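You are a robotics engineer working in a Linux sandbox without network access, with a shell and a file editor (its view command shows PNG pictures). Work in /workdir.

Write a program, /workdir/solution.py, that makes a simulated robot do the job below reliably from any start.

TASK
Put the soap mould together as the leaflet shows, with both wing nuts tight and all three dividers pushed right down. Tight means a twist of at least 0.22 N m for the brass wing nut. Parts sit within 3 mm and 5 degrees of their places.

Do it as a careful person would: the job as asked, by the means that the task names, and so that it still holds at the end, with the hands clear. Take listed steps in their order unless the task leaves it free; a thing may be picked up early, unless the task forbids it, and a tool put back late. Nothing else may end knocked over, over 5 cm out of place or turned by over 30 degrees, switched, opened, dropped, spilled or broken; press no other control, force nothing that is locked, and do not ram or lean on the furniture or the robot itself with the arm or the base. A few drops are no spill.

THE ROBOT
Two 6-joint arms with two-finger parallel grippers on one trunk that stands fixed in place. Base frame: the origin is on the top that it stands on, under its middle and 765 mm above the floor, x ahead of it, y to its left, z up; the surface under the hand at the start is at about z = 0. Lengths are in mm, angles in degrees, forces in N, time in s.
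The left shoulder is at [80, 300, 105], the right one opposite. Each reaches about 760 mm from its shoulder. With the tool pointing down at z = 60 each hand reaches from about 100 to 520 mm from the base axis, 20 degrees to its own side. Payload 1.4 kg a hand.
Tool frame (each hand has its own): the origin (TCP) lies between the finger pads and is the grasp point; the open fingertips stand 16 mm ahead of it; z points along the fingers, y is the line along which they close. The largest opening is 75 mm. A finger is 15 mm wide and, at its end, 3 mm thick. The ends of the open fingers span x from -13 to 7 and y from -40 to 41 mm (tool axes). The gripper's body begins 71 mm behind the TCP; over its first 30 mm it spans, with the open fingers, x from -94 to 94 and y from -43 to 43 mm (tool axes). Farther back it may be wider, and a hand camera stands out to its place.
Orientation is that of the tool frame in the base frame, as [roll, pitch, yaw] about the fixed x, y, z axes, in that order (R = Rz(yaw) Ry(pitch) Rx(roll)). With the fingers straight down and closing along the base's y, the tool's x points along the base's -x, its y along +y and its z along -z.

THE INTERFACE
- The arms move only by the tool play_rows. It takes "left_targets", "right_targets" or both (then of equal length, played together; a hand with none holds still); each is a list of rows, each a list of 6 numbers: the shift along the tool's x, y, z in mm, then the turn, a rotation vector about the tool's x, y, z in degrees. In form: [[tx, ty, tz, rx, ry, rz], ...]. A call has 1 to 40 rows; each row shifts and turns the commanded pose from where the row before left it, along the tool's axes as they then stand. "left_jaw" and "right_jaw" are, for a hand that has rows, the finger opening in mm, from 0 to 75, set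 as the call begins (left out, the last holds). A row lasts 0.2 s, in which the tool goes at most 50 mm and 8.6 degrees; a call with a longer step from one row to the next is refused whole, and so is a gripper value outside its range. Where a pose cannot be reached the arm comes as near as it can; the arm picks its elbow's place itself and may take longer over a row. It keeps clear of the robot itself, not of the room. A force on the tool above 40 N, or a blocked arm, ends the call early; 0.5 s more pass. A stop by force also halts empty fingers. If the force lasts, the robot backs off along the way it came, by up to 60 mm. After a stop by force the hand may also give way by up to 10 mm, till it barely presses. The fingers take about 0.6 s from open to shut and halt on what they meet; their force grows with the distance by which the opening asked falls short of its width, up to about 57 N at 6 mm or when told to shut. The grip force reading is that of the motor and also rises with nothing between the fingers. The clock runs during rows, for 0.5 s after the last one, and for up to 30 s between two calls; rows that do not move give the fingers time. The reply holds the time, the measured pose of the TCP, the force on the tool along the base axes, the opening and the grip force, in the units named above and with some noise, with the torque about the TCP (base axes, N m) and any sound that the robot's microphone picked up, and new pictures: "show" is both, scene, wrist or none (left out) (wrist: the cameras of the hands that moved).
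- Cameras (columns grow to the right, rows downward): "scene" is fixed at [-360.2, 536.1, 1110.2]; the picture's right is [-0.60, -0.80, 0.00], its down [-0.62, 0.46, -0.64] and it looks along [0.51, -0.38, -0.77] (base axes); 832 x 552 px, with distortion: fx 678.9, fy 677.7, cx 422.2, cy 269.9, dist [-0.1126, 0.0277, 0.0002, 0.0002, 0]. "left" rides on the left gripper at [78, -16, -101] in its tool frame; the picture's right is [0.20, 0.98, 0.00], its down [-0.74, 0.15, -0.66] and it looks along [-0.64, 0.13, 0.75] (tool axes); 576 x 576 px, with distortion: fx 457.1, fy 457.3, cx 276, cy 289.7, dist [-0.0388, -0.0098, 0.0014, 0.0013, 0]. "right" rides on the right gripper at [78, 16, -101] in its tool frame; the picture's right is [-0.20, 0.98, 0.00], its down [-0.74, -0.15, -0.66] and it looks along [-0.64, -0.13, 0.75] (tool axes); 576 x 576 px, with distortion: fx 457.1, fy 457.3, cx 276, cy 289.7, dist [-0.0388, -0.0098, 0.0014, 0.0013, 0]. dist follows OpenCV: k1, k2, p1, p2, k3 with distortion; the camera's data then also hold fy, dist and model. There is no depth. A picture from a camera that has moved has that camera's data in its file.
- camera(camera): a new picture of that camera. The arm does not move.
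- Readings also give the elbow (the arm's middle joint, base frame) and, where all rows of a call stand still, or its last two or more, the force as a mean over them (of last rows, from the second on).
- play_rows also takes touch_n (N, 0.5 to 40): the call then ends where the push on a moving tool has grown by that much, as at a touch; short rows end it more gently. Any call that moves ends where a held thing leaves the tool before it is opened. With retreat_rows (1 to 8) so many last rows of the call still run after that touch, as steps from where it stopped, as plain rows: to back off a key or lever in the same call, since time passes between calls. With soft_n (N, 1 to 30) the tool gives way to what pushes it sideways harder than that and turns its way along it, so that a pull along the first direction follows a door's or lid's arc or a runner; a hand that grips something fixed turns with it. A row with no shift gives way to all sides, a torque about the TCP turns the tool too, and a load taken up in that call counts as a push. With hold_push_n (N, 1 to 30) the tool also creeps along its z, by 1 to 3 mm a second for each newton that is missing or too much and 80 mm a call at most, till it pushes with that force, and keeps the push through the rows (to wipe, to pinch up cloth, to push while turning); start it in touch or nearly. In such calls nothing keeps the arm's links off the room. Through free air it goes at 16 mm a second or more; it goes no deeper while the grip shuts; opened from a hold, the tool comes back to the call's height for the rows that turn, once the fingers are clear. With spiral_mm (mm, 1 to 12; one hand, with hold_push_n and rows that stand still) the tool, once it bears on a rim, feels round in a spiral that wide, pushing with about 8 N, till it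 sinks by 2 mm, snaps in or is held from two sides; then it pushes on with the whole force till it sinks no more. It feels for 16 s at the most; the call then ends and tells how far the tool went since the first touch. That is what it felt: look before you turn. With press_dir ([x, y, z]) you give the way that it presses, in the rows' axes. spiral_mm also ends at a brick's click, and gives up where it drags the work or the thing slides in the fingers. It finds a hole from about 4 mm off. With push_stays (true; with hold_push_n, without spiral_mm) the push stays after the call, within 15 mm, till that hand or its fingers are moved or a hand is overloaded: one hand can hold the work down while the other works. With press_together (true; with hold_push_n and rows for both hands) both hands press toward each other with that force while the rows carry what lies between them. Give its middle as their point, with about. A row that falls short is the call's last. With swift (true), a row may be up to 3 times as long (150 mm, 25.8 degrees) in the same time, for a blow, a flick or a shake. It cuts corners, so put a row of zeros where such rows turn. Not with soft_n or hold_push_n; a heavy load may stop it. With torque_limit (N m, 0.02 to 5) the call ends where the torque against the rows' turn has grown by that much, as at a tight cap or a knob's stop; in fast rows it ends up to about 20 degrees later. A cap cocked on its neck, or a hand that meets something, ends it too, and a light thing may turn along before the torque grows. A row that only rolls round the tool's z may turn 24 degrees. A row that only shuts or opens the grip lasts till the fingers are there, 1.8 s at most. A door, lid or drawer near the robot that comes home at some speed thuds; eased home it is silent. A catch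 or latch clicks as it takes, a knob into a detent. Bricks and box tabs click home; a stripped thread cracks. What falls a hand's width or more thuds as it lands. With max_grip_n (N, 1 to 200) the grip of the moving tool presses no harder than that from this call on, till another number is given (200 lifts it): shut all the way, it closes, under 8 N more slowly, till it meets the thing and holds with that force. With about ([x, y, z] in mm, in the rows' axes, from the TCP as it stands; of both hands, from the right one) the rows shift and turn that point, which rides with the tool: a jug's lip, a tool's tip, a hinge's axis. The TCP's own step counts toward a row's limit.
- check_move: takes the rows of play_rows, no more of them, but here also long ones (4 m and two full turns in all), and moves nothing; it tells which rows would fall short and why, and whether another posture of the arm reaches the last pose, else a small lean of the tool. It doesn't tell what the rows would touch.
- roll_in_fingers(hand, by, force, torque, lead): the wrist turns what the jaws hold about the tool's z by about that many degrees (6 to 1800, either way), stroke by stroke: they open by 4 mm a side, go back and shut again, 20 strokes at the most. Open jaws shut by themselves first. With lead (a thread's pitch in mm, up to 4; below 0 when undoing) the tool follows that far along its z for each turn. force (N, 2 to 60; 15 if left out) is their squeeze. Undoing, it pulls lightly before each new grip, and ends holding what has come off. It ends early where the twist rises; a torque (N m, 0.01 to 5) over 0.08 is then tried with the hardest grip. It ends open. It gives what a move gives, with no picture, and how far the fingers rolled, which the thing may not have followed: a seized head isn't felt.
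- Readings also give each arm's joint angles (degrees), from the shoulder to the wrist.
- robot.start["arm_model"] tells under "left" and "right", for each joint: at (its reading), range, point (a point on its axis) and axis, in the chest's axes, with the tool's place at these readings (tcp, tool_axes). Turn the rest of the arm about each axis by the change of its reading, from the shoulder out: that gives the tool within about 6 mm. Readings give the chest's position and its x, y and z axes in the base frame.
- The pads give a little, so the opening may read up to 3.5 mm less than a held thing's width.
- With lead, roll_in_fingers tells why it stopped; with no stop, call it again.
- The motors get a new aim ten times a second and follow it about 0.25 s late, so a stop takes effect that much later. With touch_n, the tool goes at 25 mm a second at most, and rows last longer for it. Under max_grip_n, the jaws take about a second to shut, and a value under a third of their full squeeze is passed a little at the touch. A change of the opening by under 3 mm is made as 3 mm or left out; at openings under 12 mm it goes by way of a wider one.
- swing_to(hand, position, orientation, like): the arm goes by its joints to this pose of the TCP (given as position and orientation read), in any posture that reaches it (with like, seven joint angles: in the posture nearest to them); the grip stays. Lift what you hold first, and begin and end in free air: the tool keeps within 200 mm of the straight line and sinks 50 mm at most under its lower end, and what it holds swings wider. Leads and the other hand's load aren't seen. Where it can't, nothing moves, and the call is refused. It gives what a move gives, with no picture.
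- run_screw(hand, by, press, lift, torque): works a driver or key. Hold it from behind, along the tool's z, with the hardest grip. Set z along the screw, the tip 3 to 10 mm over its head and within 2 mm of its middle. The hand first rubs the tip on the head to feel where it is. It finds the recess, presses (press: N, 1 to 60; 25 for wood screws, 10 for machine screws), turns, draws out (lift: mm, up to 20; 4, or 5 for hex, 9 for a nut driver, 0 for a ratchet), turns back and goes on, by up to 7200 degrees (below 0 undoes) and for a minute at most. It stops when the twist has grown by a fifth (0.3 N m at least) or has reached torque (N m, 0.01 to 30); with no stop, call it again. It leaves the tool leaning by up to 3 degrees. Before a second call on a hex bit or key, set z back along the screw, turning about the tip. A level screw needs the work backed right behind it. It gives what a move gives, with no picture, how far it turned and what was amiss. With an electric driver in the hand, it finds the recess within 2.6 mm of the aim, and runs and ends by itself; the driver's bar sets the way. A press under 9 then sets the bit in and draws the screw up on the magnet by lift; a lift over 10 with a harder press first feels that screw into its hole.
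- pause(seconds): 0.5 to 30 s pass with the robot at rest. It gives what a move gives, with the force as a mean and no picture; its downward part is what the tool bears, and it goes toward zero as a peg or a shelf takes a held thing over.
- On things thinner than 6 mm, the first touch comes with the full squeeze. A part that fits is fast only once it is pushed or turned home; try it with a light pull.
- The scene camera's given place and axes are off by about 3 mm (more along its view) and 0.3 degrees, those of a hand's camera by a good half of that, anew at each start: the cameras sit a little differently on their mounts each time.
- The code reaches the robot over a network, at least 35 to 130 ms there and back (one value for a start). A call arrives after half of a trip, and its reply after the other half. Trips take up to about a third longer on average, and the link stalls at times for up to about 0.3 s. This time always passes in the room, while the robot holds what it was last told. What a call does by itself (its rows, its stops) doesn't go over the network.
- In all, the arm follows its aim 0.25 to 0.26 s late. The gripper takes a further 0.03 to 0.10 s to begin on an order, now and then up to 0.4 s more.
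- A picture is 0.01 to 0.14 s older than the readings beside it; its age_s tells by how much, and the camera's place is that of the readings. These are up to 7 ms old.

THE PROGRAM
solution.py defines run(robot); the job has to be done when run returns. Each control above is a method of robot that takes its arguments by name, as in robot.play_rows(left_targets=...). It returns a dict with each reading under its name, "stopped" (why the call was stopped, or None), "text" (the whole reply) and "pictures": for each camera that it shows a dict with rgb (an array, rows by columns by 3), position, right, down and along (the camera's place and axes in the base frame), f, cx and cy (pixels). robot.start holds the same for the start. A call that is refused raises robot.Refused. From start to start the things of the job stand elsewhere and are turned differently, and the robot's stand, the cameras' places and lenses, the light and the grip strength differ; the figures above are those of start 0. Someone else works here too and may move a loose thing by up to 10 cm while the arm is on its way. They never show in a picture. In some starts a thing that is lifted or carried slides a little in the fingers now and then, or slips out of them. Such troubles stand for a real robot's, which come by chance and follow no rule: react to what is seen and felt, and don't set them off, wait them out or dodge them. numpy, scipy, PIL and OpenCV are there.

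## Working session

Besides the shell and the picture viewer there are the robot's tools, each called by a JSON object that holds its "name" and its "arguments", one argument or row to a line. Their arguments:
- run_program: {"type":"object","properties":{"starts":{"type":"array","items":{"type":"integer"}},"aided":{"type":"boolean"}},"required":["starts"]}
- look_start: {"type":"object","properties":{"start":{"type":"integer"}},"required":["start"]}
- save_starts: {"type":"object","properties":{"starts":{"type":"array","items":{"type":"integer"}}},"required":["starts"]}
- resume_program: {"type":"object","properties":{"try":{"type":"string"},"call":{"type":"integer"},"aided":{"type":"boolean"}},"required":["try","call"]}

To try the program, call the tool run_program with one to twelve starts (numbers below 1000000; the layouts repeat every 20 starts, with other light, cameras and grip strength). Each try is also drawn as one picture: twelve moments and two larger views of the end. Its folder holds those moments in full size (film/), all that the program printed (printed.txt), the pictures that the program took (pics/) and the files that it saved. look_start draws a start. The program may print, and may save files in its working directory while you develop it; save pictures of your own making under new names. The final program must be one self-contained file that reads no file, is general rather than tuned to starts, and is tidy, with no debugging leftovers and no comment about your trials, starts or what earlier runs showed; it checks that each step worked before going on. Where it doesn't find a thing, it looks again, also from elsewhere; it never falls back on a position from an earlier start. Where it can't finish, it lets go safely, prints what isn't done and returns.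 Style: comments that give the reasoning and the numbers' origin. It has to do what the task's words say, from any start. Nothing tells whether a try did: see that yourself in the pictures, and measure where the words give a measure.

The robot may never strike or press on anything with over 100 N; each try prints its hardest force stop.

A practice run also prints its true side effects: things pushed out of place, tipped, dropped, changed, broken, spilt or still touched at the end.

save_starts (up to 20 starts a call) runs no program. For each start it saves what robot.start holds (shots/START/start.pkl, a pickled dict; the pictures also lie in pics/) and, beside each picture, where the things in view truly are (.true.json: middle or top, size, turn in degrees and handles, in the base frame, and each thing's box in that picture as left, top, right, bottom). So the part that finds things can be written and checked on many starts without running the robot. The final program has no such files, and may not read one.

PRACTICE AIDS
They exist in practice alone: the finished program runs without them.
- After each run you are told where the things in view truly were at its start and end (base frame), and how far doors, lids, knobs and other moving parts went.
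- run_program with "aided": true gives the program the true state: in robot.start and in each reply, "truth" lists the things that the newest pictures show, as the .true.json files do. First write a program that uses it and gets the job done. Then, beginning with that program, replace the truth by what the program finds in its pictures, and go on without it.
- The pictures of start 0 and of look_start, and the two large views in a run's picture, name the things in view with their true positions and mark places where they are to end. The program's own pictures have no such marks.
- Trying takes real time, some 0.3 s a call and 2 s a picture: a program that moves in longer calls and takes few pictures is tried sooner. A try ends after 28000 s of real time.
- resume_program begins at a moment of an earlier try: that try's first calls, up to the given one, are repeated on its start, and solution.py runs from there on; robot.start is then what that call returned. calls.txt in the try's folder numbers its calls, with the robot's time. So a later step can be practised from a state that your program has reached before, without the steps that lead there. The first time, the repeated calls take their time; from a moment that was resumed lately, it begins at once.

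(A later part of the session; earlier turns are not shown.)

```bash
cd /workdir && cat src/70_grasps.py
```

```text
# ----------------------------------------------------------------------------
# Choosing how to take a part and where to put it
# ----------------------------------------------------------------------------

class Grasps:
    """Ways to hold one kind of part across one width: tool poses in the part's frame, with their costs.

    slack widens the check on the width, and press is how much farther the hand is aimed before it shuts.
    With `spare`, they leave the part's upper edge free for the other hand.
    """

    def __init__(self, width, poses, costs, kind=None, slack=0, press=0, spare=False):
        self.width, self.poses, self.costs = width, poses, costs
        self.slack, self.press, self.spare = slack, press, spare
        if kind:
            # Only the pads may touch the part.
            points = np.vstack([hand_points(1, width + 6), CAMERA_POINTS[-1]])
            room = np.where(points[:, 2] > -40, 1.5, 8.0)
            fits = np.array([(SHAPES[kind].depth(apply(T, points)) < -room).all() for T in poses])
            self.poses, self.costs = poses[fits], costs[fits]


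def pinch(x, z):
    """From a point between the pads (tool axes) to the tool, when it points down."""
    return DOWN @ shift(-x, 0, -z)


def face_grasps(kind, thickness, height, offsets, depths):
    """By a plate's two faces, from its upper edge; the hand may lean in the plate's plane to gain reach."""
    x, depth, flip, lean = grid(offsets, depths, (0, 180), np.arange(-40, 41, 5.0))
    poses = shift(x, 0, height - depth) @ turn(Z, flip) @ turn(Y, lean) @ pinch(-2, 9)
    return Grasps(thickness, poses, (lean / 20) ** 2 + np.abs(x) / 15 + (max(depths) - depth) / 4, kind)


def spare_grasps(kind, thickness, height, offsets):
    """By a plate's two faces, from its lower edge or from an end."""
    reach = SHAPES[kind].corners[:, 0].max() - 14
    spots = np.array([(x, 14, 180) for x in offsets] + [(s * reach, 0.4 * height, 90 * s) for s in (-1, 1)])
    i, flip, lean = grid(range(len(spots)), (0, 180), np.arange(-40, 41, 20.0))
    x, z, way = spots[i].T
    poses = shift(x, 0, z) @ turn(Y, way) @ turn(Z, flip) @ turn(Y, lean) @ pinch(-2, 9)
    return Grasps(thickness, poses, 1 + (lean / 30) ** 2 + np.abs(x) / 15, kind, spare=True)


def edge_grasps(kind, thickness, height, offsets, depths):
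    """A plate that has fallen flat, by its upper and lower edge; depths are those of the fingertips."""
    x, depth, face, flip, lean = grid(offsets, depths, (-90, 90), (0, 180), np.arange(-30, 31, 15.0))
    hands = turn(Z, flip) @ turn(Y, lean) @ pinch(0, FINGER_TIP)
    tips = apply(hands, FINGER_POINTS)[..., 2].min(1)
    poses = shift(x, 0, height / 2) @ turn(X, face) @ shift(z=thickness / 2 - depth - tips) @ hands
    costs = 2 + (lean / 20) ** 2 + np.abs(x) / 25 + (max(depths) - depth) / 2
    # A divider is so thin that the fingertips have to rest on what it lies on; 3 mm give about 6 N.
    return Grasps(height, poses, costs, kind, press=3 * (thickness < 6))


def lug_grasps():
    """An end by the sides of its lug: then the hand can lean across the plate."""
    y, flip, lean = grid((-20, -28), (90, 270), np.r_[-120:-59:15, -45:46:5, 60:121:15])
    poses = shift(0, y, 49) @ turn(Z, flip) @ turn(Y, lean) @ pinch(-2, 9)
    return Grasps(29.5, poses, 1 + np.minimum((lean / 20) ** 2, 5) + (y < -25) * 0.5, "end")


def wing_grasps():
    """A nut by its wing tips, from any side. Lying, they are only 5 mm up, so the pads' very ends must do."""
    pads = np.array([(-1, 7, 0), (-1, 12.4, 1), (3, 13.6, 3), (-4.5, 13.3, 3)])
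    leans = np.r_[10:31:10, 40:77:4, 80:180:10]
    i, flip, lean = grid(range(len(pads)), (90, 270), np.r_[0, 180, leans, -leans])
    poses = shift(z=WING_TIP[1]) @ turn(X, lean) @ turn(Z, flip) @ pinch(pads[i, 0], pads[i, 1])
    return Grasps(2 * WING_TIP[0], poses, pads[i, 2] + np.minimum(np.abs(lean) / 40, 1), "nut")


def boss_grasps(from_below):
    """A nut by the round of its boss, with the fingers on either side of the wings' plane."""
    depth, flip, lean = grid((5.5, 3.5), (0, 180), np.arange(-36, 37, 12.0))
    middle = shift(z=5.5) @ turn(Y, 180 * from_below)
    poses = middle @ shift(z=5.5 - depth) @ turn(Z, flip) @ turn(Y, lean) @ pinch(-1, 12)
    return Grasps(17.6, poses, 0.5 + (lean / 30) ** 2 + (depth < 5) * 0.5, "nut", spare=from_below)


def bore_grasps():
    """A lying nut by the rim of its bore, if a wing tip can't be got at. Any deeper, a finger would jam between the wings."""
    tilt, flip, lean = grid((-NUT_LYING, -103, -90, 90, 103, NUT_LYING), (0, 180), np.arange(-30, 31, 10.0))
    rim = shift(0, -6.5 * np.sign(tilt), 5.5) @ turn(X, tilt)
    return Grasps(12.0, rim @ turn(Z, flip) @ turn(Y, lean) @ pinch(-1, 14),
                  9 + (lean / 15) ** 2 + (np.abs(tilt) - 90) / 10, slack=2)


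def pushing_hands():
    """The nearly shut hand as a pusher, in all turns, with its lowest point at height 0."""
    yaw, lean, roll = grid(np.arange(0, 360, 45.0), (10, 28, 42), np.arange(0, 360, 45.0))
    hands = turn(Z, yaw) @ turn(Y, lean) @ turn(Z, roll) @ pinch(0, FINGER_TIP)
    return Grasps(10.0, shift(z=-apply(hands, hand_points(1, 10))[..., 2].min(1)) @ hands, 0 * yaw)


def pressing_hands():
    """The shut fingertips across a plate's upper edge, so that they can't slide off it."""
    yaw, lean, sway = grid((50, 90, 130, 230, 270, 310), np.arange(-30, 31, 10.0), np.arange(-30, 31, 10.0))
    return Grasps(0.0, turn(Y, sway) @ turn(X, lean / 2) @ turn(Z, yaw) @ pinch(0, FINGER_TIP), 0 * yaw)


PUSHERS, PRESSERS = pushing_hands(), pressing_hands()
GRASPS = {
    "side": [face_grasps("side", 12, 60, (0, -20, 20), [14]), spare_grasps("side", 12, 60, (0, -40, 40)),
             edge_grasps("side", 12, 60, np.arange(-75, 76, 25), (9.5, 6))],
    "end": [face_grasps("end", 12, 56, (-28, 28, -36, 36), [12]), lug_grasps(), spare_grasps("end", 12, 56, (-28, 28)),
            edge_grasps("end", 12, 56, (-28, 28, -35, 35), (12, 9, 6, 4))],
    "long": [face_grasps("long", 4, 68, (0, -12, 12), [12]), spare_grasps("long", 4, 68, (0, -40, 40)),
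             edge_grasps("long", 4, 68, (0, -16, 16, -48, 48), [3.2])],
    "short": [face_grasps("short", 4, 68, (-17, 17, -23, 23), (2, 6, 10)), spare_grasps("short", 4, 68, (-20, 20)),
              edge_grasps("short", 4, 68, (0, -14, 14, -26, 26), [3.2])],
    "nut": [wing_grasps(), boss_grasps(False), boss_grasps(True), bore_grasps()],
}
LIFT = 40.0                             # the open fingers then clear the part's top by 15 mm
# How high above its seat a part can first meet something, and how much higher it is brought in.
ENTRY = {"side": 4.0, "end": 56.0, "long": 56.0, "short": 68.0, "nut": STUD_TOP - WALL_TOP - NUT_BITES}
HOVER = 12.0
# The heights at which it has to find a way in: groove, half-lap and stud, ribs, between the sides, half-lap.
GATES = {"side": [4.0], "end": [28.0], "long": [55.0], "short": [56.0, 34.0], "nut": [ENTRY["nut"]]}
SNUG = 13.0                             # the dividers are a push fit, which begins to hold at about 9 mm
TAKE_GAP, LEAVE_GAP = 18.0, 9.0         # by how much the fingers are wider than the part


def awkwardness(arm, terrain, places, grasps, gap, moves):
    """For each place of a part and each grasp: a cost, infinite where the hand can't be there.

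    moves are further poses of the part for each place, which the arm must reach too.
    """
    costs = np.full((len(places), len(grasps.poses)), np.inf)
    opening = min(grasps.width + gap, 75)
    hand = hand_points(arm.side, opening)
    # The cheap tests come first: the lean, the surface that the part is on, the joints' ranges.
    rims = hand[ConvexHull(hand).vertices]
    up = places[:, None, None, 2] @ grasps.poses
    lowest = (up[..., 0, :3] @ rims.T).min(-1) + up[..., 0, 3]
    i, j = np.nonzero((up[..., 0, 2] < -np.cos(60 * RAD)) & (lowest > 0.3))
    margin = np.full(len(i), np.inf)
    for poses in moves + [places]:
        q = arm.limb.solve(poses[i] @ grasps.poses[j])
        margin = np.minimum(margin, joint_margin(q))
        # The estimate of the arm may yet change by a degree or two.
        i, j, q, margin = (a[(margin > 2.5) & ~arm.shuns(q)] for a in (i, j, q, margin))
    with arm.holding(None):
        for k in range(0, len(i), 1500):
            some = slice(k, k + 1500)
            tools = places[i[some]] @ grasps.poses[j[some]]
            points = apply(tools.astype(np.float32), hand.astype(np.float32))
            gaps = np.minimum.reduce([arm.own_gap(q[some], opening), arm.link_gap(q[some], terrain) + 8,
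                                      arm.gap_to_other(q[some], Arm.PARKED, opening) - 17])
            cost = (1.5 * terrain.hits(points, 4, 1.5) + 0.7 * terrain.hits(points, 8, 3) + (tilt_of(tools @ DOWN) / 35) ** 2
                    + (9 - margin[some]).clip(0) ** 2 / 12 + ((35 - gaps).clip(0) / 9) ** 2)
            costs[i[some], j[some]] = np.where(terrain.hits(points, 2, 0.3) | (gaps < 10), np.inf, cost)
    return costs


def handy_spots(spacing):
    """x and y of spots in easy reach; near its foot an arm would have to fold up too tightly."""
    x, y = grid(np.arange(130, 420, spacing), np.arange(-400, 401, spacing))
    away = np.min([np.hypot(x - foot(side)[0, 3], y - foot(side)[1, 3]) for side in (-1, 1)], 0) > 200
    return x[away], y[away]


def resting_places(terrain, part):
    """Free spots to put a part down between two grasps.

    Returns its poses, what each costs, and the number of the pose in which it ends up.
    """
    shape, nut = part.shape, part.kind == "nut"
    if part.kind not in ("nut", "end", "side"):
        return np.zeros((0, 4, 4)), np.zeros(0), np.zeros(0, int)      # dividers are too thin to stand
    x, y = handy_spots(10.0)
    spots = np.c_[x, y, 0 * x]
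    spots[:, 2] = terrain.under(spots)
    ring = circle(0, 0, 0, 28, 16)
    level = np.abs(terrain.under(spots[:, None] + ring) - spots[:, 2:]).max(1) < 1
    room = sum(terrain.under(spots, margin) < spots[:, 2] + 21 for margin in (30, 45, 60, 80, 100))
    usable = level & (spots[:, 2] < BOARD_TOP + 2) & (room > 1)
    # Roomy ones, spread out, and best where both arms reach.
    merit = np.where(usable, room - np.abs(y) / 100 - np.abs(x - 200) / 150, -np.inf)
    chosen = []
    while len(chosen) < (14 if nut else 7) and np.isfinite(merit.max()):
        chosen.append(np.argmax(merit))
        merit[norm(spots - spots[chosen[-1]], axis=1) < 60] = -np.inf
    # A nut let go leaning rights itself from up to 42 degrees, for its weight sits low in the boss.
    leans = np.array([0, -20, 20, -29, 29] if nut else [0], float)
    spot, yaw, lean = grid(np.array(chosen, int), np.arange(0, 360 if part.kind == "end" else 180, 20.0), leans)
    turns = turn(Z, yaw) @ turn(X, lean)
    poses = shift(*spots[spot].T) @ shift(z=-apply(turns, shape.corners)[..., 2].min(1)) @ turns
    blocked = terrain.hits(apply(poses, shape.points[::4]), 12, -1.0)
    return poses, np.where(blocked, np.inf, (lean / 15) ** 2), np.arange(len(poses)) // len(leans) * len(leans)


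class Hold:
    """One arm with one grasp."""

    def __init__(self, arm, grasps, number):
        self.arm, self.grasp = arm, grasps.poses[number]
        self.width, self.slack, self.press = grasps.width, grasps.slack, grasps.press
        self.opening = min(self.width + TAKE_GAP, 75)


class Carry:
    """One carry: to a seat, to a resting place, or to a pose in the air where the other hand (`heir`) takes over."""

    def __init__(self, cost, hold=None, place=None, seat=None, heir=None):
        self.cost, self.hold, self.place, self.seat, self.heir = cost, hold, place, seat, heir


@functools.lru_cache(maxsize=None)
def hand_model(side, opening):
    """A hand's shape, its outline's points, and the room that each of them needs from the other hand."""
    points = hand_points(side, opening)
    return Shape(hand_pieces(opening) + camera_pieces(side), step=50), points, np.interp(points[:, 2], (-70, 0), (16, 7.5))


class Meeting:
    """A part is passed from hand to hand in the air. The hands come and go along their own fingers."""

    AWAY = 85.0     # from that far, either hand is clear of the other and of the part

    def __init__(self, part, giver, heir):
        self.part, self.holds = part, (giver, heir)

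    def tightness(self, limit):
        """By how much the hands lack ample room (mm), at the worst point of their ways; infinite if over the limit."""
        giver, heir = self.holds
        across = inverse(giver.grasp) @ heir.grasp
        models = hand_model(giver.arm.side, round(min(giver.width + LEAVE_GAP, 75))), hand_model(heir.arm.side, round(heir.opening))
        shut = hand_model(giver.arm.side, round(giver.width)), hand_model(heir.arm.side, round(heir.width))
        backs = shift(z=np.linspace(0, -self.AWAY, 6))
        lack = 0.0
        # A few points of the shut hands settle most cases.
        for pair, poses, stride in ((shut, across, 9), (shut, across, 1), ((shut[0], models[1]), across @ backs, 1),
                                    ((models[0], shut[1]), inverse(backs) @ across, 1)):
            for (shape, _, _), (_, points, room), T in zip(pair, pair[::-1], (poses, inverse(poses))):
                lack = max(lack, (shape.depth(apply(T, points[::stride])) + room[::stride]).max())
                if lack > limit:
                    return np.inf
        apart_enough = all(gap_between(hand_balls(giver.arm.side, a, giver.opening),
                                       hand_balls(heir.arm.side, across @ b, heir.opening)) > 22 - 2.5 * limit
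                           for a, b in (backs[[0, -1]], backs[[-1, 0]]))
        return lack if apart_enough else np.inf

    def place(self, terrain):
        """The pose of the part that leaves both arms most room, and its cost; infinite if there is none."""
        left, right = sorted(self.holds, key=lambda hold: -hold.arm.side)
        # Start from the pose in which the hands point at each other along y.
        y = unit(right.grasp[:3, 2] - left.grasp[:3, 2] + (left.grasp[:3, 3] - right.grasp[:3, 3]) / 200)
        x = unit(np.cross(y, np.eye(3)[np.argmin(np.abs(y))]))
        square = shift()
        square[:3, :3] = x, y, np.cross(x, y)
        ahead, up, yaw, pitch, roll = grid((210, 290), (170, 240), np.arange(-60, 61, 20), np.arange(0, 360, 20), np.arange(-40, 41, 20))
        places = shift(ahead, 0, up) @ turn(Z, yaw) @ turn(X, roll) @ turn(Y, pitch) @ square @ shift(*-self.part.shape.middle)
        postures = [hold.arm.limb.solve(places[:, None] @ hold.grasp @ shift(z=[0, -self.AWAY])) for hold in self.holds]
        margin = np.min([joint_margin(q) - 180 * hold.arm.shuns(q) for q, hold in zip(postures, self.holds)], (0, 2))
        best = np.argsort(-margin)[:min((margin > 6).sum(), 60)]
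        if not len(best):
            return None, np.inf
        places, postures = places[best], [q[best] for q in postures]
        costs, balls = (25 - margin[best]).clip(0) ** 2 / 100 + places[:, 2, 3] / 1000, []
        for hold, q in zip(self.holds, postures):
            with hold.arm.holding(None):
                balls.append(hold.arm.balls(q[:, 0], hold.opening))
                costs[hold.arm.crowding(q[:, 1], terrain, hold.opening, alone=True) > 0] = np.inf
            with hold.arm.holding(apply(inverse(hold.grasp), self.part.shape.points)):
                costs[hold.arm.crowding(q[:, 0], terrain, hold.opening, alone=True) > 0] = np.inf
        (links, hand), (other_links, other_hand) = balls
        for a, b in ((links, other_links), (links, other_hand), (hand, other_links)):
            costs[gap_between(a, b) < 22] = np.inf
        return places[np.argmin(costs)], costs.min()


class Plan:
    """The cheapest ways to bring a part to one of the seats (poses on the base).

    Where no grasp does for both ends of the way, the part is put down in between, or passed to the other hand.
    """

    HOP = 12.0      # one more carry is worse than any but a very awkward grasp
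    PASS = 14.0     # and passing it in the air is more delicate still
    PUSH = 42.0     # a push, and then the usual cost of a way with one stop

    def __init__(self, arms, world, part, seats):
        self.arms, self.world, self.part, self.seats = arms, world, part, seats
        self.options = [(arm, grasps) for arm in arms for grasps in GRASPS[part.kind]]
        self.terrain = arms[0].terrain(without=part)
        self.goals = world.base.pose() @ seats
        self.places, self.extra, self.ends_up = resting_places(self.terrain, part)
        self.onward = None

    def seating(self, arm, grasps):
        """Costs of putting the part on each seat with each grasp."""
        moves = [shift(z=max(ENTRY[self.part.kind] + HOVER, LIFT)) @ self.goals]
        return awkwardness(arm, self.terrain, self.goals, grasps, LEAVE_GAP, moves)

    def stopping(self, arm, grasps, over=0.0):
        return awkwardness(arm, self.terrain, shift(z=over) @ self.places, grasps, TAKE_GAP, [shift(z=LIFT) @ self.places])

    def with_stops(self, seating, stopping):
        """Costs of leaving the part on each seat, and then at each resting place with all that must follow."""
        return np.vstack([seating, stopping + (self.onward[self.ends_up] + self.extra + self.HOP)[:, None]])

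    def look_ahead(self):
        """Works out, for each resting place, what the rest of the way costs from there, with up to three more stops."""
        if self.onward is None:
            stops = [self.stopping(*option) for option in self.options]
            seatings = self.costs = [self.seating(*option) for option in self.options]
            for _ in range(3):
                self.onward = np.min([(stop + grasps.costs + cost.min(0)).min(1)
                                      for stop, cost, (_, grasps) in zip(stops, self.costs, self.options)], 0)
                self.costs = [self.with_stops(*pair) for pair in zip(seatings, stops)]

    def cheapest(self, options, totals):
        k = int(np.argmin([t.min() for t in totals]))
        i, number = np.unravel_index(np.argmin(totals[k]), totals[k].shape)
        place = np.concatenate([self.goals, self.places])[i]
        return Carry(totals[k].min(), Hold(*options[k], number), place, self.seats[i] if i < len(self.seats) else None)

    def passing(self, options, takes, best):
        """A carry to the other hand that does better than `best`, given the costs of the first grasps; else `best`."""
        def ranked(options, costs):
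            return sorted(((cost[n], Hold(*option, n)) for option, cost in zip(options, costs)
                           for n in np.flatnonzero(np.isfinite(cost))), key=lambda pair: pair[0])

        rests = [grasps.costs + cost.min(0) for (_, grasps), cost in zip(self.options, self.costs)]
        # From a spare grasp it can nearly always be passed back.
        least = {arm: min(rest.min() for (a, _), rest in zip(self.options, rests) if a is arm) for arm, _ in self.options}
        rests = [np.minimum(rest, grasps.costs + self.PASS + 2 + least[arm.other]) if grasps.spare else rest
                 for (arm, grasps), rest in zip(self.options, rests)]
        pairs = [(a + self.PASS + b, giver, heir) for (a, giver), (b, heir)
                 in itertools.product(ranked(options, takes), ranked(self.options, rests)) if giver.arm is not heir.arm]
        tries = 80
        for cost, giver, heir in sorted(pairs, key=lambda pair: pair[0]):
            if cost > best.cost - 0.5 or not tries:
                break
            meeting = Meeting(self.part, giver, heir)
            cost += 1.5 * meeting.tightness(2.5)
            if cost < best.cost:
                tries -= 1
                place, extra = meeting.place(self.terrain)
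                if cost + extra < best.cost:
                    best = Carry(cost + extra, giver, place, heir=heir)
        return best

    def from_rest(self):
        """The next carry of the part from where it is; its cost is infinite if there is none."""
        here = shift(z=np.clip(self.world.sinking(self.part), 0, 3)) @ self.part.pose()[None]
        above = [shift(z=lift_of(self.world, self.part)) @ here]
        takes = [awkwardness(arm, self.terrain, here, g, TAKE_GAP, above)[0] + g.costs for arm, g in self.options]
        carry = self.cheapest(self.options, [take + self.seating(*o) for take, o in zip(takes, self.options)])
        if carry.cost > self.HOP and np.isfinite(np.concatenate(takes)).any():
            self.look_ahead()
            carry = self.cheapest(self.options, [take + cost for take, cost in zip(takes, self.costs)])
            carry = self.passing(self.options, takes, carry)
        return carry

    def from_hand(self, arm):
        """Where to bring the part, as it now sits in that hand."""
        option = (arm, Grasps(arm.limb.opening + 1, inverse(self.part.relative())[None], np.zeros(1)))
        seating = self.seating(*option)
        if seating.min() <= self.HOP:
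            return self.cheapest([option], [seating])
        self.look_ahead()
        # If the fingertips stand out below the part, it is let go from a little higher.
        stopping = np.minimum(self.stopping(*option, 1), self.stopping(*option, 5) + 3)
        return self.passing([option], [np.zeros(1)], self.cheapest([option], [self.with_stops(seating, stopping)]))

    def push(self, random):
        """A push that brings a loose part to where more grasps reach it: the arm, the tool's first pose and its way.

        The arm is None if there is no such push.
        """
        part, terrain = self.part, self.terrain
        points = apply(part.pose(), np.vstack([part.shape.points, part.shape.skin]))
        heading, length = grid(np.arange(0, 360, 15.0), (25.0, 50.0, 90.0))
        frames = shift(*part.middle()[:2]) @ turn(Z, heading)
        local = apply(inverse(frames), points)
        # The fingertips begin 16 mm behind the part, on a line through its middle so that it hardly turns.
        begin = np.where(np.abs(local[..., 1]) < 7, local[..., 0], 0).min(1) - 16
        stations = [frames @ shift(begin + share * (length + 12)) for share in (0, 0.33, 0.67, 1)]
        ground = np.max([terrain.under(T[:, :3, 3], 10) for T in stations], 0)
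        stations = [shift(z=ground + 1.5) @ T for T in stations]
        moves = [shift(*(share * length * frames[:, :3, 0].T)) for share in (0.33, 0.67, 1)]
        free = points[points[:, 2] > terrain.under(points) - 3]
        blocked = (ground > points[:, 2].min() + 9) | np.any([terrain.hits(apply(T, free), 0, -4.0) for T in moves], 0)
        ends = shift(z=np.clip(self.world.sinking(part), 0, 3)) @ moves[-1] @ part.pose()
        choice = sum(np.exp(-(awkwardness(arm, terrain, ends, g, TAKE_GAP, []) + g.costs) / 5).sum(1) for arm, g in self.options)
        # A little chance keeps a push that did no good from being repeated.
        costs = np.where(blocked, np.inf, length / 40 - 2 * np.log(choice + 0.01) + random.normal(0, 0.5, len(length)))
        best = (np.inf, None, None, None)
        for arm in self.arms:
            totals = costs[:, None] + awkwardness(arm, arm.terrain(), stations[0], PUSHERS, 0, [shift(z=LIFT) @ stations[0]])
            totals += sum(awkwardness(arm, terrain, T, PUSHERS, 0, [shift(z=LIFT) @ T]) for T in stations[1:]) / 3
            i, j = np.unravel_index(np.argmin(totals), totals.shape)
            if totals[i, j] < best[0]:
                best = totals[i, j], arm, stations[0][i] @ PUSHERS.poses[j], (stations[-1] - stations[0])[i, :3, 3]
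        return best[1:]


def lift_of(world, part):
    """How far a part has to rise to be free: out of the mould, or out of a rack (15 mm high)."""
    return ENTRY[part.kind] + HOVER if part.parent is world.base and part.kind != "side" else LIFT


def seats_of(kind):
    """For each place of that kind of part, the poses on the base in which it sits right."""
    half = turn(Z, np.array([0.0, 180.0]))
    return {"side": [shift(0, s * GROOVE_Y, GROOVE_FLOOR) @ half for s in (-1, 1)],
            "end": [shift(s * NOTCH_X, 0, BASE_TOP) @ turn(Z, np.array([90.0 * s])) for s in (-1, 1)],
            "nut": [shift(s * STUD_X, 0, WALL_TOP + NUT_BITES) @ turn(Z, np.arange(0, 360, 20.0)) for s in (-1, 1)],
            "long": [shift(0, 0, BASE_TOP) @ half],
            "short": [shift(s * SLOT_X, 0, BASE_TOP) @ turn(Z, 90) @ half for s in (-1, 1)]}[kind]


def proud(part, error):
    """How far the higher end of a part stands above its seat, given its pose's error as a shift and a turn."""
    return error[2] + abs(error[4]) * RAD * part.shape.corners[:, 0].max()
```

```bash
cd /workdir && cat dev/fake.py
```

```text
# fake.py start [drop kind tilt y]: the whole job on a kinematic stand-in, to catch plain errors
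import os; os.environ.setdefault('OPENBLAS_NUM_THREADS','1')
exec(open('/workdir/dev/sim0.py').read())
def dev(*a):
    if a[0] in('TROUBLE','tight') or os.environ.get('V') and a[0].strip() not in('move','stroke','lower'): print(R.n,*[x.round(1) if isinstance(x,np.ndarray) else x for x in a],flush=True)
class R:
    n=0; width={'left':0,'right':0}; turned=0; seq=''
    class Refused(Exception): pass
    def __init__(s,k):
        s.start=pickle.load(open(f'/workdir/shots/{k}/start.pkl','rb')); s.r=dict(s.start,stopped=None); s.T={}
    def play_rows(s,**kw):
        R.n+=1; s.r['stopped']=None
        for h in('left','right'):
            if h+'_targets' not in kw: continue
            T=s.T.get(h,job.world.limbs[h].read); rows=np.array(kw[h+'_targets']); k=3 if kw.get('swift') else 1
            assert len(rows)<=40 and norm(rows[:,:3],axis=1).max()<=50*k and norm(rows[:,3:],axis=1).max()<=8.6*k,(rows,k)
            for r in rows: T=T@to_pose(r)
            s.T[h]=T; s.r[h+'_position']=T[:3,3]; s.r[h+'_orientation']=Rotation.from_matrix(T[:3,:3]).as_euler('xyz',degrees=True)
            if h+'_jaw' in kw: s.r[h+'_opening']=kw[h+'_jaw'] or R.width[h]-1
            if 'torque_limit' in kw: R.turned+=1
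            s.r[h+'_wrist_torque']=[0,0,0.5 if R.turned%4==0 else 0]
            if 'torque_limit' in kw and R.turned%5 in (0,4): s.r['stopped']='torque'
        return s.r
    def check_move(s,**kw): R.n+=1; return {'text':''}
    def camera(s,camera): R.n+=1; return {'pictures':s.start['pictures']}
    def pause(s,**kw): return s.r
class V:
    def __init__(s,*a): pass
World.view=lambda s,*a:V()
def _see(s,view,watch=()):
    for b in watch:
        if b.parent is s.base and not b.home and not b.fast:
            S=np.concatenate(seats_of(b.kind)); b.place(s.base,S[np.argmin(sum(apart(S,b.relative())))],np.zeros(6))
    return {b:(np.float64(50),np.float64(.7)) for b in s.known()}
World.see=_see
TRUE={}
def _add(s,name,p,near): s.body.place(None,TRUE[s.body],np.zeros(6)); s.views.append(0); return len(s.views)
Hunt.add=_add
_seize,_down,_hover,_run=Job.seize,Job.set_down,Job.hover,Screwing.run
def seize(s,part,hold,*a): R.width[hold.arm.name]=hold.width; R.seq+=' %s%s%.0f'%(hold.arm.name[0].upper(),part.kind[:2],hold.width); return _seize(s,part,hold,*a)
def down(s,arm,place):
    part=arm.load; _down(s,arm,place); m=apply(place,part.shape.middle[None])[0]
    t=tilt_of(place); lay(s.world,part,m[:2],yaw_of(place),0 if t<45 and part.kind in('nut','side','end') else np.sign(place[2,1]+1e-9)*90); TRUE[part]=part.pose()
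DROP=sys.argv[2:]
def hover(s,arm,seat):
    r=_hover(s,arm,seat); part=arm.load
    if DROP and DROP[1]==part.kind:
        mode,_,tilt,y=DROP; DROP.clear(); keep=part.parent,part.local; B=s.world.base.pose()
        lay(s.world,part,apply(B,np.array([[0,float(y),0]]))[0,:2],yaw_of(B)+3,float(tilt)); TRUE[part]=part.pose(); part.place(*keep,np.zeros(6))
        s.robot.r[arm.name+'_opening']=0 if mode=='drop' else 2
    return r
Arm.bear_down=lambda s:None
def srun(s): s.note(s.state()[0],3); R.width[s.arm.name]=45.4; s.nut.fast=True; return _run(s)
Job.seize,Job.set_down,Job.hover,Screwing.run=seize,down,hover,srun
for k in map(int,sys.argv[1].split(',')):
    t=time.time(); R.n=0; R.seq=''; DROP[:]=sys.argv[2:]; job=Job(R(k)); w,_=setup(k,'side',90)
    for a,b in zip(job.world.bodies,w.bodies):
        if b.parent is None: a.place(None,b.pose(),np.zeros(6))
        a.known=a.kind!='nut'; TRUE[a]=b.pose()
    job.surveyed=True; Job.survey=lambda s:s.park()
    job.park(); job.run(); print(k,'calls',R.n,'open',job.open_steps(),R.seq,'%.0fs'%(time.time()-t),flush=True)
```

```bash
cd /workdir && sed -n 296,316p src/80_job.py; cat dev/sim0.py; cat dev/t23.py; grep -n "def bear_down" -A22 src/60_arm.py
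```

```text
        body.known, body.seat, body.home = False, None, False
        if not any(self.examine(body, *haunt) for haunt in self.haunts(body)):
            raise Trouble(f"the {body.kind} is lost")
        if body.kind in GRASPS:
            self.note_seat(body)

    def note_seat(self, part):
        """If a part stands in one of its seats, it rides on the base from now on. Returns whether it does."""
        base, nut, divider = self.world.base, part.kind == "nut", part.kind in ("long", "short")
        for number, seats in enumerate(seats_of(part.kind)):
            errors = to_vector(inverse(base.pose() @ seats) @ part.pose())
            seat, error = min(zip(seats, errors), key=lambda pair: abs(pair[1][5]))
            height = proud(part, error)
            if norm(error[:2]) < 3 and height < (SNUG if divider else 3) and norm(error[3:5]) < (12 if nut else 5):
                # The pictures are good to about 1 mm. In doubt, a divider gets pressed once more.
                part.seat, part.home = number, not nut and height < (1.5 if divider and not self.presses[part] else 3)
                kept = (0, 0, 1, 0, 0, 1) if nut else (1, 0.5, not part.home, 0, not part.home, 0)
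                part.place(base, seat @ to_pose(error * kept), sigmas(0.4, 0.7, 1, 2) if nut else sigmas(0.4, 0.4, 0.3, 0.1))
                self.world.of("long")[0].fast |= part.kind == "short"
                return True
        return False
exec(open('/workdir/dev/env.py').read())
def setup(s,upto='nut',tilt_lying=117):
    start=pickle.load(open(f'/workdir/shots/{s}/start.pkl','rb'));w=World(start);tr=truth(s)
    for b in w.bodies[:4]:
        t=[t for t in tr if t['name']==NAMES[b.kind]][0];b.place(None,shift(*t['centre'][:2])@turn(Z,t['yaw']+(90 if 'board' in b.kind else 180)),np.zeros(6))
    for b,t in zip(w.of('nut'),[t for t in tr if 'nut' in t['name']]*2):
        lay(w,b,t['centre'][:2],t['yaw'],tilt_lying if t['tilt']>60 else 0)
    for b in w.bodies: b.known=True
    arms=[Arm(None,w,n) for n in('left','right')];arms[0].other,arms[1].other=arms[1],arms[0]
    for kind in('side','end','nut','long','short'):
        if kind==upto: break
        for part,seats in zip(w.of(kind),seats_of(kind)): part.place(w.base,seats[0],np.zeros(6));part.seat=0
    return w,arms
def lay(w,b,xy,yaw,tilt):
    T=shift(*xy)@turn(Z,yaw)@turn(X,tilt)@shift(*-b.shape.middle)
    P=apply(T,b.shape.corners);b.place(None,shift(z=(Terrain(w.bodies[:3]).under(P)-P[:,2]).max())@T,np.zeros(6))
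def topview(w):
    h=Terrain(w.known()).heights[260:860,200:1320]
    return cv2.applyColorMap(np.uint8(np.sqrt(h.clip(0,100))*25),cv2.COLORMAP_VIRIDIS)[::-1,::-1].copy()
__name__='x'
exec(open('/workdir/dev/t22.py').read())
kind=sys.argv[1]
for s in map(int,sys.argv[2:]):
    w,arms=setup(s,kind,90)
    res=[]
    for n,seats in enumerate(seats_of(kind)):
        r=[]
        for part in w.of(kind):
            keep=part.parent,part.local; r.append(follow(w,arms,part,seats)); part.place(*keep,np.zeros(6))
        res.append(' / '.join(r))
    print(s,'  ||  '.join(res),flush=True)
172:    def bear_down(self):
173-        """Presses straight down with nearly the 40 N that would end a call, then eases off to a light touch.
174-
175-        A push fit takes up to 25 N, and the joints' friction adds to the reading. The arm gives 1 mm for 2 to 3 N.
176-        """
177-        for _ in range(10):
178-            if self.limb.force[2] > 33:
179-                break
180-            deeper = np.clip((37 - self.limb.force[2]) / 3, 1.5, 7)
181-            dev("   press", self.pose()[2, 3], self.limb.force, deeper)  # dev
182-            if self.play(shift(z=np.linspace(0, -deeper, 4)[1:]) @ self.aim):
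183-                break
184-        dev("   pressed", self.pose()[2, 3], self.limb.force)  # dev
185-        self.move(self.steps(shift(z=-2) @ self.pose(), 4))
186-
187-    def set_jaw(self, opening):
188-        self.play([self.aim], opening)
189-
190-    @contextlib.contextmanager
191-    def holding(self, points):
192-        """For planning: reckons with these points in the hand (tool axes), or with None as an empty hand."""
193-        self.imagined = self.NOTHING if points is None else points
194-        try:
```

```bash
cd /workdir && cat src/60_arm.py
```

```text
# ----------------------------------------------------------------------------
# Moving without touching anything
# ----------------------------------------------------------------------------

class Trouble(Exception):
    """A step didn't work out. The job looks again and retries, or gives up."""


class NoWay(Trouble):
    """A move was found to be impossible before it began."""


class Terrain:
    """A map of the heights of the known things. The hands always come from above, so it is enough."""

    CORNER, CELLS = np.array([-260.0, -760.0]), (1040, 1520)      # cells of 1 mm

    def __init__(self, bodies):
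        pieces = [apply(b.pose(), p) for b in bodies for p in b.shape.pieces] + MAST[:1] + FOOT_PLATES
        self.heights = np.zeros(self.CELLS, np.float32)
        for piece in sorted(pieces, key=lambda p: p[:, 2].max()):
            outline = cv2.convexHull(np.rint((piece[:, :2] - self.CORNER)[:, ::-1] * 16).astype(np.int32))
            cv2.fillConvexPoly(self.heights, outline, float(piece[:, 2].max()), shift=4)
        self.widened = {0: self.heights}

    def under(self, points, margin=0):
        """The greatest height within margin of each point."""
        if margin not in self.widened:
            self.widened[margin] = cv2.dilate(self.heights, np.ones((2 * margin + 1,) * 2, np.uint8))
        cells = np.fmin(np.fmax(points[..., :2] - self.CORNER + 0.5, 0), np.array(self.CELLS) - 1)
        i, j = np.moveaxis(cells.astype(int), -1, 0)
        return self.widened[margin][i, j]

    def hits(self, points, margin, above=None):
        return (points[..., 2] < self.under(points, margin) + (margin if above is None else above)).any(-1)


def outline_points(pieces, step):
    """Corners of the pieces, and points along their edges."""
    ends = np.array([e[:2] for p in pieces for e in hull_edges(ConvexHull(p))])
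    points = [np.linspace(a, b, int(norm(b - a) / step) + 2) for a, b in ends]
    return np.unique(np.vstack(points).round(1), axis=0)


# The pads' front edge stands at x = 7, says the brief: a little ahead of the finger that the camera sees.
FINGER_POINTS = np.vstack([outline_points(FINGER[:3], 7), outline_points(FINGER[3:], 22), box([7], (0.3, 3), (16, 8, 0))])
PALM_POINTS = np.vstack([box(np.linspace(-94, 8, 6), np.linspace(-45, 45, 5), [-69]), outline_points(PALM[1:], 60)])
CAMERA_POINTS = {side: outline_points(camera_pieces(side), 25) for side in (1, -1)}


def hand_points(side, opening):
    finger = FINGER_POINTS + (0, opening / 2, 0)
    return np.vstack([finger, finger * (1, -1, 1), PALM_POINTS, CAMERA_POINTS[side]])


def hand_balls(side, tool, opening, load=()):
    """Balls that cover a hand, its camera, and the points of what it holds (tool axes)."""
    y = opening / 2 + 8
    balls = [(-44, 0, -170, 45), (-44, 0, -115, 42), (85, -16 * side, -110, 33), (30, 0, -123, 25)]
    balls += [(x, s * (y + dy), z, r) for s in (-1, 1)
              for x, dy, z, r in ((-4, -5, 3, 17), (-18, 0, -26, 28), (-15, 6, -65, 30), (-65, 6, -68, 33))]
    balls = np.array(balls + [(*point, 12) for point in load])
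    return apply(tool, balls[:, :3]), balls[:, 3]


def gap_between(these, those):
    (a, radii), (b, others) = these, those
    squares = (a * a).sum(-1)[..., None] + (b * b).sum(-1)[..., None, :] - 2 * a @ np.swapaxes(b, -1, -2)
    return (np.sqrt(np.abs(squares)) - radii[:, None] - others).min((-1, -2))


MAST_BALLS = (np.vstack([np.linspace((0, 0, 60), (-162, 0, 545), 12), [(-125, 0, 625)]]), np.r_[48, [32] * 11, 115])


class Arm:
    """Moves one arm. All poses given to it are true ones; it turns them into the robot's own readings."""

    PARKED = np.array([-5.0, 2, 78, 75, 90, 0])     # high over its own board, with the hand drawn in
    NOTHING = np.array([[0, 0, -60.0]])             # a point between the fingers stands for no load

    def __init__(self, robot, world, name):
        self.robot, self.world, self.name = robot, world, name
        self.limb, self.side = world.limbs[name], world.limbs[name].side
        self.other = None
        self.aim = self.limb.read       # where the present command would bring the free arm to rest, as read
        self.jaw = self.limb.opening
        self.load, self.grip = None, 0.0    # what it holds, and the opening at which it took that
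        self.imagined = None
        self.refused = np.zeros((0, 6))     # postures that it lately didn't get to
        self.barred = np.zeros((0, 6))      # postures that the robot never allows
        self.random = np.random.default_rng(1)

    def pose(self):
        return self.limb.tool.pose()

    def play(self, aims, jaw=None, **options):
        """Plays rows through these poses (as read), and tells why it was stopped, if it was."""
        if jaw is not None and jaw != self.jaw:
            self.jaw = options[self.name + "_jaw"] = float(np.clip(jaw, 0, 75))
        if apart(self.aim, aims[0])[1] > 8.4:       # a row may turn by 8.6 degrees at most
            aims = [between(self.aim, aims[0], 0.5), *aims]
        aims = np.array(aims)
        for i in range(0, len(aims), 40):
            some = aims[i:i + 40]
            rows = to_vector(inverse(np.concatenate([[self.aim], some[:-1]])) @ some)
            reply = self.robot.play_rows(**{self.name + "_targets": rows.tolist()}, **options)
            for limb in self.world.limbs.values():
                limb.note(reply)
            # The robot says if a row was out of reach; and no press of this program leaves the tool 30 mm behind.
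            lacking = re.findall(r"short by ([\d.]+) mm", str([reply[key] for key in reply if "out of reach" in key]))
            short = not reply["stopped"] and (any(float(mm) > 1 for mm in lacking) or apart(some[-1], self.limb.read)[0] > 30)
            # A call that ends early leaves the command where the tool is.
            self.aim = self.limb.read if reply["stopped"] or short else some[-1]
            self.check_grip()
            self.other.check_grip()
            if short:
                self.refused = np.vstack([self.refused, np.nan_to_num(solve_joints(self.side, some[-1]))])
                raise Trouble(f"the {self.name} arm fell short")
            if reply["stopped"]:
                return reply["stopped"]
        return None

    def move(self, aims, jaw=None, **options):
        """The same where no stop is to be expected."""
        stopped = self.play(aims, jaw, **options)
        if stopped:
            raise Trouble(f"the {self.name} arm was stopped: {stopped}")

    def check_grip(self):
        """The thinnest part holds the fingers 3 mm apart, so they close by more than half of that if it slips out."""
        part, opening = self.load, self.limb.opening
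        if part and opening < self.grip - 1.8:
            if opening > 1.5:
                self.grip, part.known = opening, False
                raise Trouble(f"the {part.kind} twisted in the fingers")
            part.place(None, part.pose(), np.zeros(6))
            part.known, self.load = False, None
            raise Trouble(f"the {part.kind} slipped from the fingers")

    def as_read(self, poses):
        q = self.limb.solve(poses)
        if (joint_margin(q) < -0.5).any():
            raise NoWay(f"the {self.name} arm can't reach there")
        return chain(self.side, q)[-1]

    def steps(self, goal, step=25.0, angle=6.0):
        """Poses on the straight way from the present aim to a true pose."""
        goal = self.as_read(goal)
        distance, turned = apart(self.aim, goal)
        count = int(max(distance / step, turned / angle)) + 1
        return between(self.aim, goal, np.arange(1, count + 1) / count)

    def learn_rest(self):
        """In free air: friction leaves the arm about 1 mm off at random, sag more steadily; take half of it in."""
        distance, turned = apart(self.aim, self.limb.read)
        self.aim = between(self.aim, self.limb.read, 0.5 if distance < 3 and turned < 1 else 0.85)

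    def go(self, goal, within=None, step=15.0):
        """Goes straight to a pose; with `within`, it tries until it is that near (mm) or rests on something."""
        before = self.limb.force[2]
        for _ in range(4 if within else 1):
            self.move(self.steps(goal, step))
            # Friction alone changes the reading by up to 6 N.
            if self.limb.force[2] > max(before, 0) + 8:
                break
            self.learn_rest()
            distance, turned = apart(goal, self.pose())
            if within is None or (distance < within and turned < within / 2):
                break

    def bear_down(self):
        """Presses straight down with nearly the 40 N that would end a call, then eases off to a light touch.

        A push fit takes up to 25 N, and the joints' friction adds to the reading. The arm gives 1 mm for 2 to 3 N.
        """
        for _ in range(10):
            if self.limb.force[2] > 33:
                break
            deeper = np.clip((37 - self.limb.force[2]) / 3, 1.5, 7)
            dev("   press", self.pose()[2, 3], self.limb.force, deeper)  # dev
            if self.play(shift(z=np.linspace(0, -deeper, 4)[1:]) @ self.aim):
                break
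        dev("   pressed", self.pose()[2, 3], self.limb.force)  # dev
        self.move(self.steps(shift(z=-2) @ self.pose(), 4))

    def set_jaw(self, opening):
        self.play([self.aim], opening)

    @contextlib.contextmanager
    def holding(self, points):
        """For planning: reckons with these points in the hand (tool axes), or with None as an empty hand."""
        self.imagined = self.NOTHING if points is None else points
        try:
            yield
        finally:
            self.imagined = None

    def load_points(self, count):
        points = self.imagined
        if points is None:
            points = apply(self.load.relative(), self.load.shape.points) if self.load else self.NOTHING
        return points[::len(points) // count + 1]

    def balls(self, q, opening=None):
        """Balls that cover the links, and balls that cover the hand with its load."""
        frames = self.limb.frames(q)
        opening = max(self.limb.opening, self.jaw) if opening is None else opening
        return arm_balls(frames), hand_balls(self.side, frames[-1], opening, self.load_points(24))

    def own_gap(self, q, opening=None):
        """The room that the hand has from its own arm (but for the last links), and either from the camera's mast."""
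        (centres, radii), hand = self.balls(q, opening)
        return np.minimum.reduce([gap_between(hand, (centres[..., :-5, :], radii[:-5])),
                                  gap_between(hand, MAST_BALLS), gap_between((centres, radii), MAST_BALLS)])

    def load_gap(self, q):
        """The same for the thing in the hand, which the robot doesn't know of."""
        frames, points = self.limb.frames(q), self.load_points(24)
        (centres, radii), load = arm_balls(frames), (apply(frames[-1], points), np.full(len(points), 8.0))
        return np.minimum(gap_between(load, (centres[..., :-5, :], radii[:-5])), gap_between(load, MAST_BALLS))

    def link_gap(self, q, terrain):
        """The room under the links; the wrist's motor comes lowest."""
        centres, radii = arm_balls(self.limb.frames(q))
        return np.min([(centres[..., 6:, 2] - share * radii[6:] - terrain.under(centres[..., 6:, :], reach)).min(-1)
                       for share, reach in ((1, 22), (0.7, 45))], 0)

    def shuns(self, q):
        """Whether postures are like one that the robot would not go to."""
        return (np.abs(q[..., None, :] - np.vstack([self.refused, self.barred])).max(-1) < 7).any(-1)

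    def gap_to_other(self, q, posture=None, opening=None):
        """The room between this arm and the other one, as that stands or in a given posture."""
        others = self.other.balls(self.other.limb.joints.q if posture is None else posture)
        return np.minimum.reduce([gap_between(a, b) for a in self.balls(q, opening) for b in others])

    def crowding(self, q, terrain, opening, alone=False):
        """For postures: 0 with ample room, 1 where it gets close to something, 2 where it may touch.

        With `alone`, the other arm is left out, for it can be sent away.
        """
        points = apply(self.limb.frames(q)[-1], np.vstack([hand_points(self.side, opening), self.load_points(250)]))
        gap = np.minimum.reduce([4 + 0.7 * self.own_gap(q, opening), self.load_gap(q), self.link_gap(q, terrain),
                                 self.gap_to_other(q) - 8 + 1000 * alone])
        return np.where(terrain.hits(points, 5) | (gap < 4) | self.shuns(q), 2, terrain.hits(points, 18) | (gap < 20))

    def terrain(self, without=None):
        carried = (self.load, self.other.load, without)
        return Terrain([b for b in self.world.known() if b not in carried])

    def along(self, corners, step, angle):
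        """Postures along straight joint moves through the corners, at most that far apart."""
        path = [corners[0]]
        for a, b in zip(corners, corners[1:]):
            tools = chain(self.side, np.linspace(a, b, 9))[-1]
            distances, angles = apart(tools[:-1], tools[1:])
            count = int(8 * max(distances.max() / step, angles.max() / angle)) + 1
            path += list(np.linspace(a, b, count + 1)[1:])

    def route(self, goal, opening):
        """The shortest of some ways to a posture, with room to spare; the detours lift the hand at either end."""
        start, terrain = self.limb.joints.q, self.terrain()

        def lifted(q, degrees, joints):
            return np.clip(q + degrees * np.array([0, *joints, 0, 0]), LOWER + 3, UPPER - 3)

        # By the shoulder, or by the elbow, which also takes the hand away from the upper arm.
        lifts = [(-1, 0, 1), (-1, 0, 0), (0, -1, 0.5)]
        ways = [[start, goal]]
        ways += [[start, lifted(start, a, joints), lifted(goal, b, joints), goal]
                 for a, b in ((5, 5), (12, 12), (0, 14), (14, 0), (22, 22), (34, 34)) for joints in lifts]
        plain = len(ways)
        for joints in lifts * 17:
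            a, b, c = self.random.uniform(0, 30, 3)
            middle = lifted((start + goal) / 2 + self.random.normal(0, (15, 8, 15, 15, 15, 30)), c + 10, joints)
            ways.append([start, lifted(start + self.random.normal(0, 2, 6), a, joints), middle, lifted(goal, b, joints), goal])
        best, refusals = (np.inf, None), 0
        for number, corners in enumerate(ways):
            path = self.along(corners, 9, 3)
            if len(path) >= best[0] or (number >= plain and best[1] is not None):
                continue
            crowding = self.crowding(path, terrain, opening)
            # It may have to begin in a tight spot, so the first steps are only made costly.
            cost = len(path) + 8 * (crowding ** 2).sum()
            if cost < best[0] and not (crowding[3:] == 2).any():
                if self.objection(path):
                    refusals += 1
                else:
                    best = (cost, corners)
                if refusals > 6:
                    break
        return best[1]

    def objection(self, path):
        """Asks the robot about the way through these postures. Returns why it would fall short, or an empty text."""
        aims = chain(self.side, path[np.linspace(0, len(path) - 1, min(len(path), 40)).astype(int)])[-1]
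        rows = to_vector(inverse(np.concatenate([[self.aim], aims[:-1]])) @ aims)
        return self.robot.check_move(**{self.name + "_targets": rows.tolist()})["text"].partition("fall short")[2]

    def require(self, q):
        """Makes sure that the arm can take a posture at all, and sends the other arm out of the way."""
        if joint_margin(q) < 0:
            raise NoWay(f"the {self.name} arm can't reach there")
        way = np.linspace(self.limb.joints.q, q, 13)[1:]
        if self.gap_to_other(way).min() < 30 and not self.other.load and not np.array_equal(q, self.PARKED):
            with contextlib.suppress(NoWay):
                self.other.park()
        if self.own_gap(q) < 35 and "no clear posture" in self.objection(way):
            self.barred = np.vstack([self.barred, q])
            raise NoWay(f"the {self.name} arm would come too near the robot")

    def travel(self, q, jaw=None):
        """Goes to a posture by a free way."""
        self.require(q)
        opening = self.limb.opening if self.load else max(self.limb.opening, self.jaw if jaw is None else jaw)
        corners = self.route(q, opening)
        if corners is None and not (self.other.parked() or self.other.load or np.array_equal(q, self.PARKED)):
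            self.other.park()
            corners = self.route(q, opening)
        if corners is None:
            self.refused = np.vstack([self.refused, q])
            raise NoWay(f"the {self.name} arm finds no free way")
        # Well under the rows' limits: gentle enough that the soft arm stays on its path.
        self.move(chain(self.side, self.along(corners, 28, 7)[1:])[-1], jaw)
        self.learn_rest()

    def parked(self):
        return np.abs(self.limb.joints.q - self.PARKED).max() < 4

    def park(self):
        if not self.parked():
            self.refused = self.refused[np.abs(self.refused - self.PARKED).max(1) > 7]
            self.travel(self.PARKED)

    def rise_clear(self):
        """Rises until the hand and its load are clear of all things."""
        terrain, points = self.terrain(), np.vstack([hand_points(self.side, self.limb.opening), self.load_points(250)])
        with contextlib.suppress(NoWay):
            for _ in range(5):
                if terrain.hits(apply(self.pose(), points), 8):
                    self.go(shift(z=20) @ self.pose(), step=7)

    def snap(self, watch=()):
        """Takes a picture with this hand's camera and corrects the estimate by it."""
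        self.picture = self.robot.camera(camera=self.name)["pictures"][self.name]
        return self.world.see(self.world.view(self.name, self.picture), watch)

    def viewpoint(self, target, bodies=(), distance=220.0, unlike=(), keep_off=()):
        """A posture from which the camera sees the bodies well, with the target point between the open fingers.

        It differs from the ways of looking in `unlike`, and leaves the other arm room for the postures keep_off.
        """
        yaw, pitch, far = grid(np.arange(-180, 180, 15.0), (-15, 0, 12, 25, 40, 55), distance * np.array([0.85, 1, 1.2, 1.45]))
        turns, mount = turn(Z, yaw) @ turn(Y, -pitch) @ DOWN, self.limb.camera.relative()
        # 12 degrees off the camera's axis, away from the gripper's body.
        ahead = apply(mount, far[:, None] * unit(np.array([0, -0.22, 1])))
        tools = shift(*(target - (turns[:, :3, :3] @ ahead[..., None])[..., 0]).T) @ turns
        q = self.limb.solve(tools)
        good = np.flatnonzero(joint_margin(q) > 4)
        good = good[self.crowding(q[good], self.terrain(), 75, alone=not keep_off and not self.other.load) == 0]
        for posture in keep_off:
            good = good[self.gap_to_other(q[good], posture, 75) > 25]
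        if not len(good):
            return None
        tools, q, far = tools[good], q[good], far[good]
        ways = unit(target - (tools @ mount)[:, :3, 3])
        merit = (distance / np.maximum(far, distance)) ** 1.5 * np.exp(-norm(q - self.limb.joints.q, axis=1) / 500)
        for way in unlike:
            merit *= 1 - 0.9 * np.exp(-(norm(ways - way, axis=1) / 0.5) ** 2)
        if not bodies:
            return q[np.argmax(merit * ways[:, 2] ** 2)]
        best, known, lens = (0, None), self.world.known(), self.limb.lens
        for _ in range(14):
            i = np.argmax(merit)
            camera = tools[i] @ mount
            lens.block(*robot_outline(self.limb, self.other.limb, camera, tools[i], 75))
            c = Contour(lens, camera, bodies, known)
            # What counts is the body that shows least, and then the first one.
            shown = np.bincount(c.owner, c.weights, len(bodies))
            best = max(best, (merit[i] * shown[0] * min(shown.min(), 40), q[i]), key=lambda b: b[0])
            merit = np.where(norm(ways - ways[i], axis=1) < 0.25, 0, merit)
            if not merit.any():
                break
        return best[1]

    def look_at(self, target, bodies, distance, unlike=(), keep_off=()):
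        """Takes a picture from such a viewpoint, watching the first body. Returns the verdicts, or None if it can't."""
        for _ in range(3):
            q = self.viewpoint(target, bodies, distance, unlike, keep_off)
            if q is None:
                break
            try:
                self.travel(q, 75)
            except NoWay:
                dev("  no way to a viewpoint", self.name, q)  # dev
                continue
            return self.snap(bodies[:1])
        return None

    def line_of_sight(self, target):
        return unit(target - self.limb.camera.pose()[:3, 3])
```

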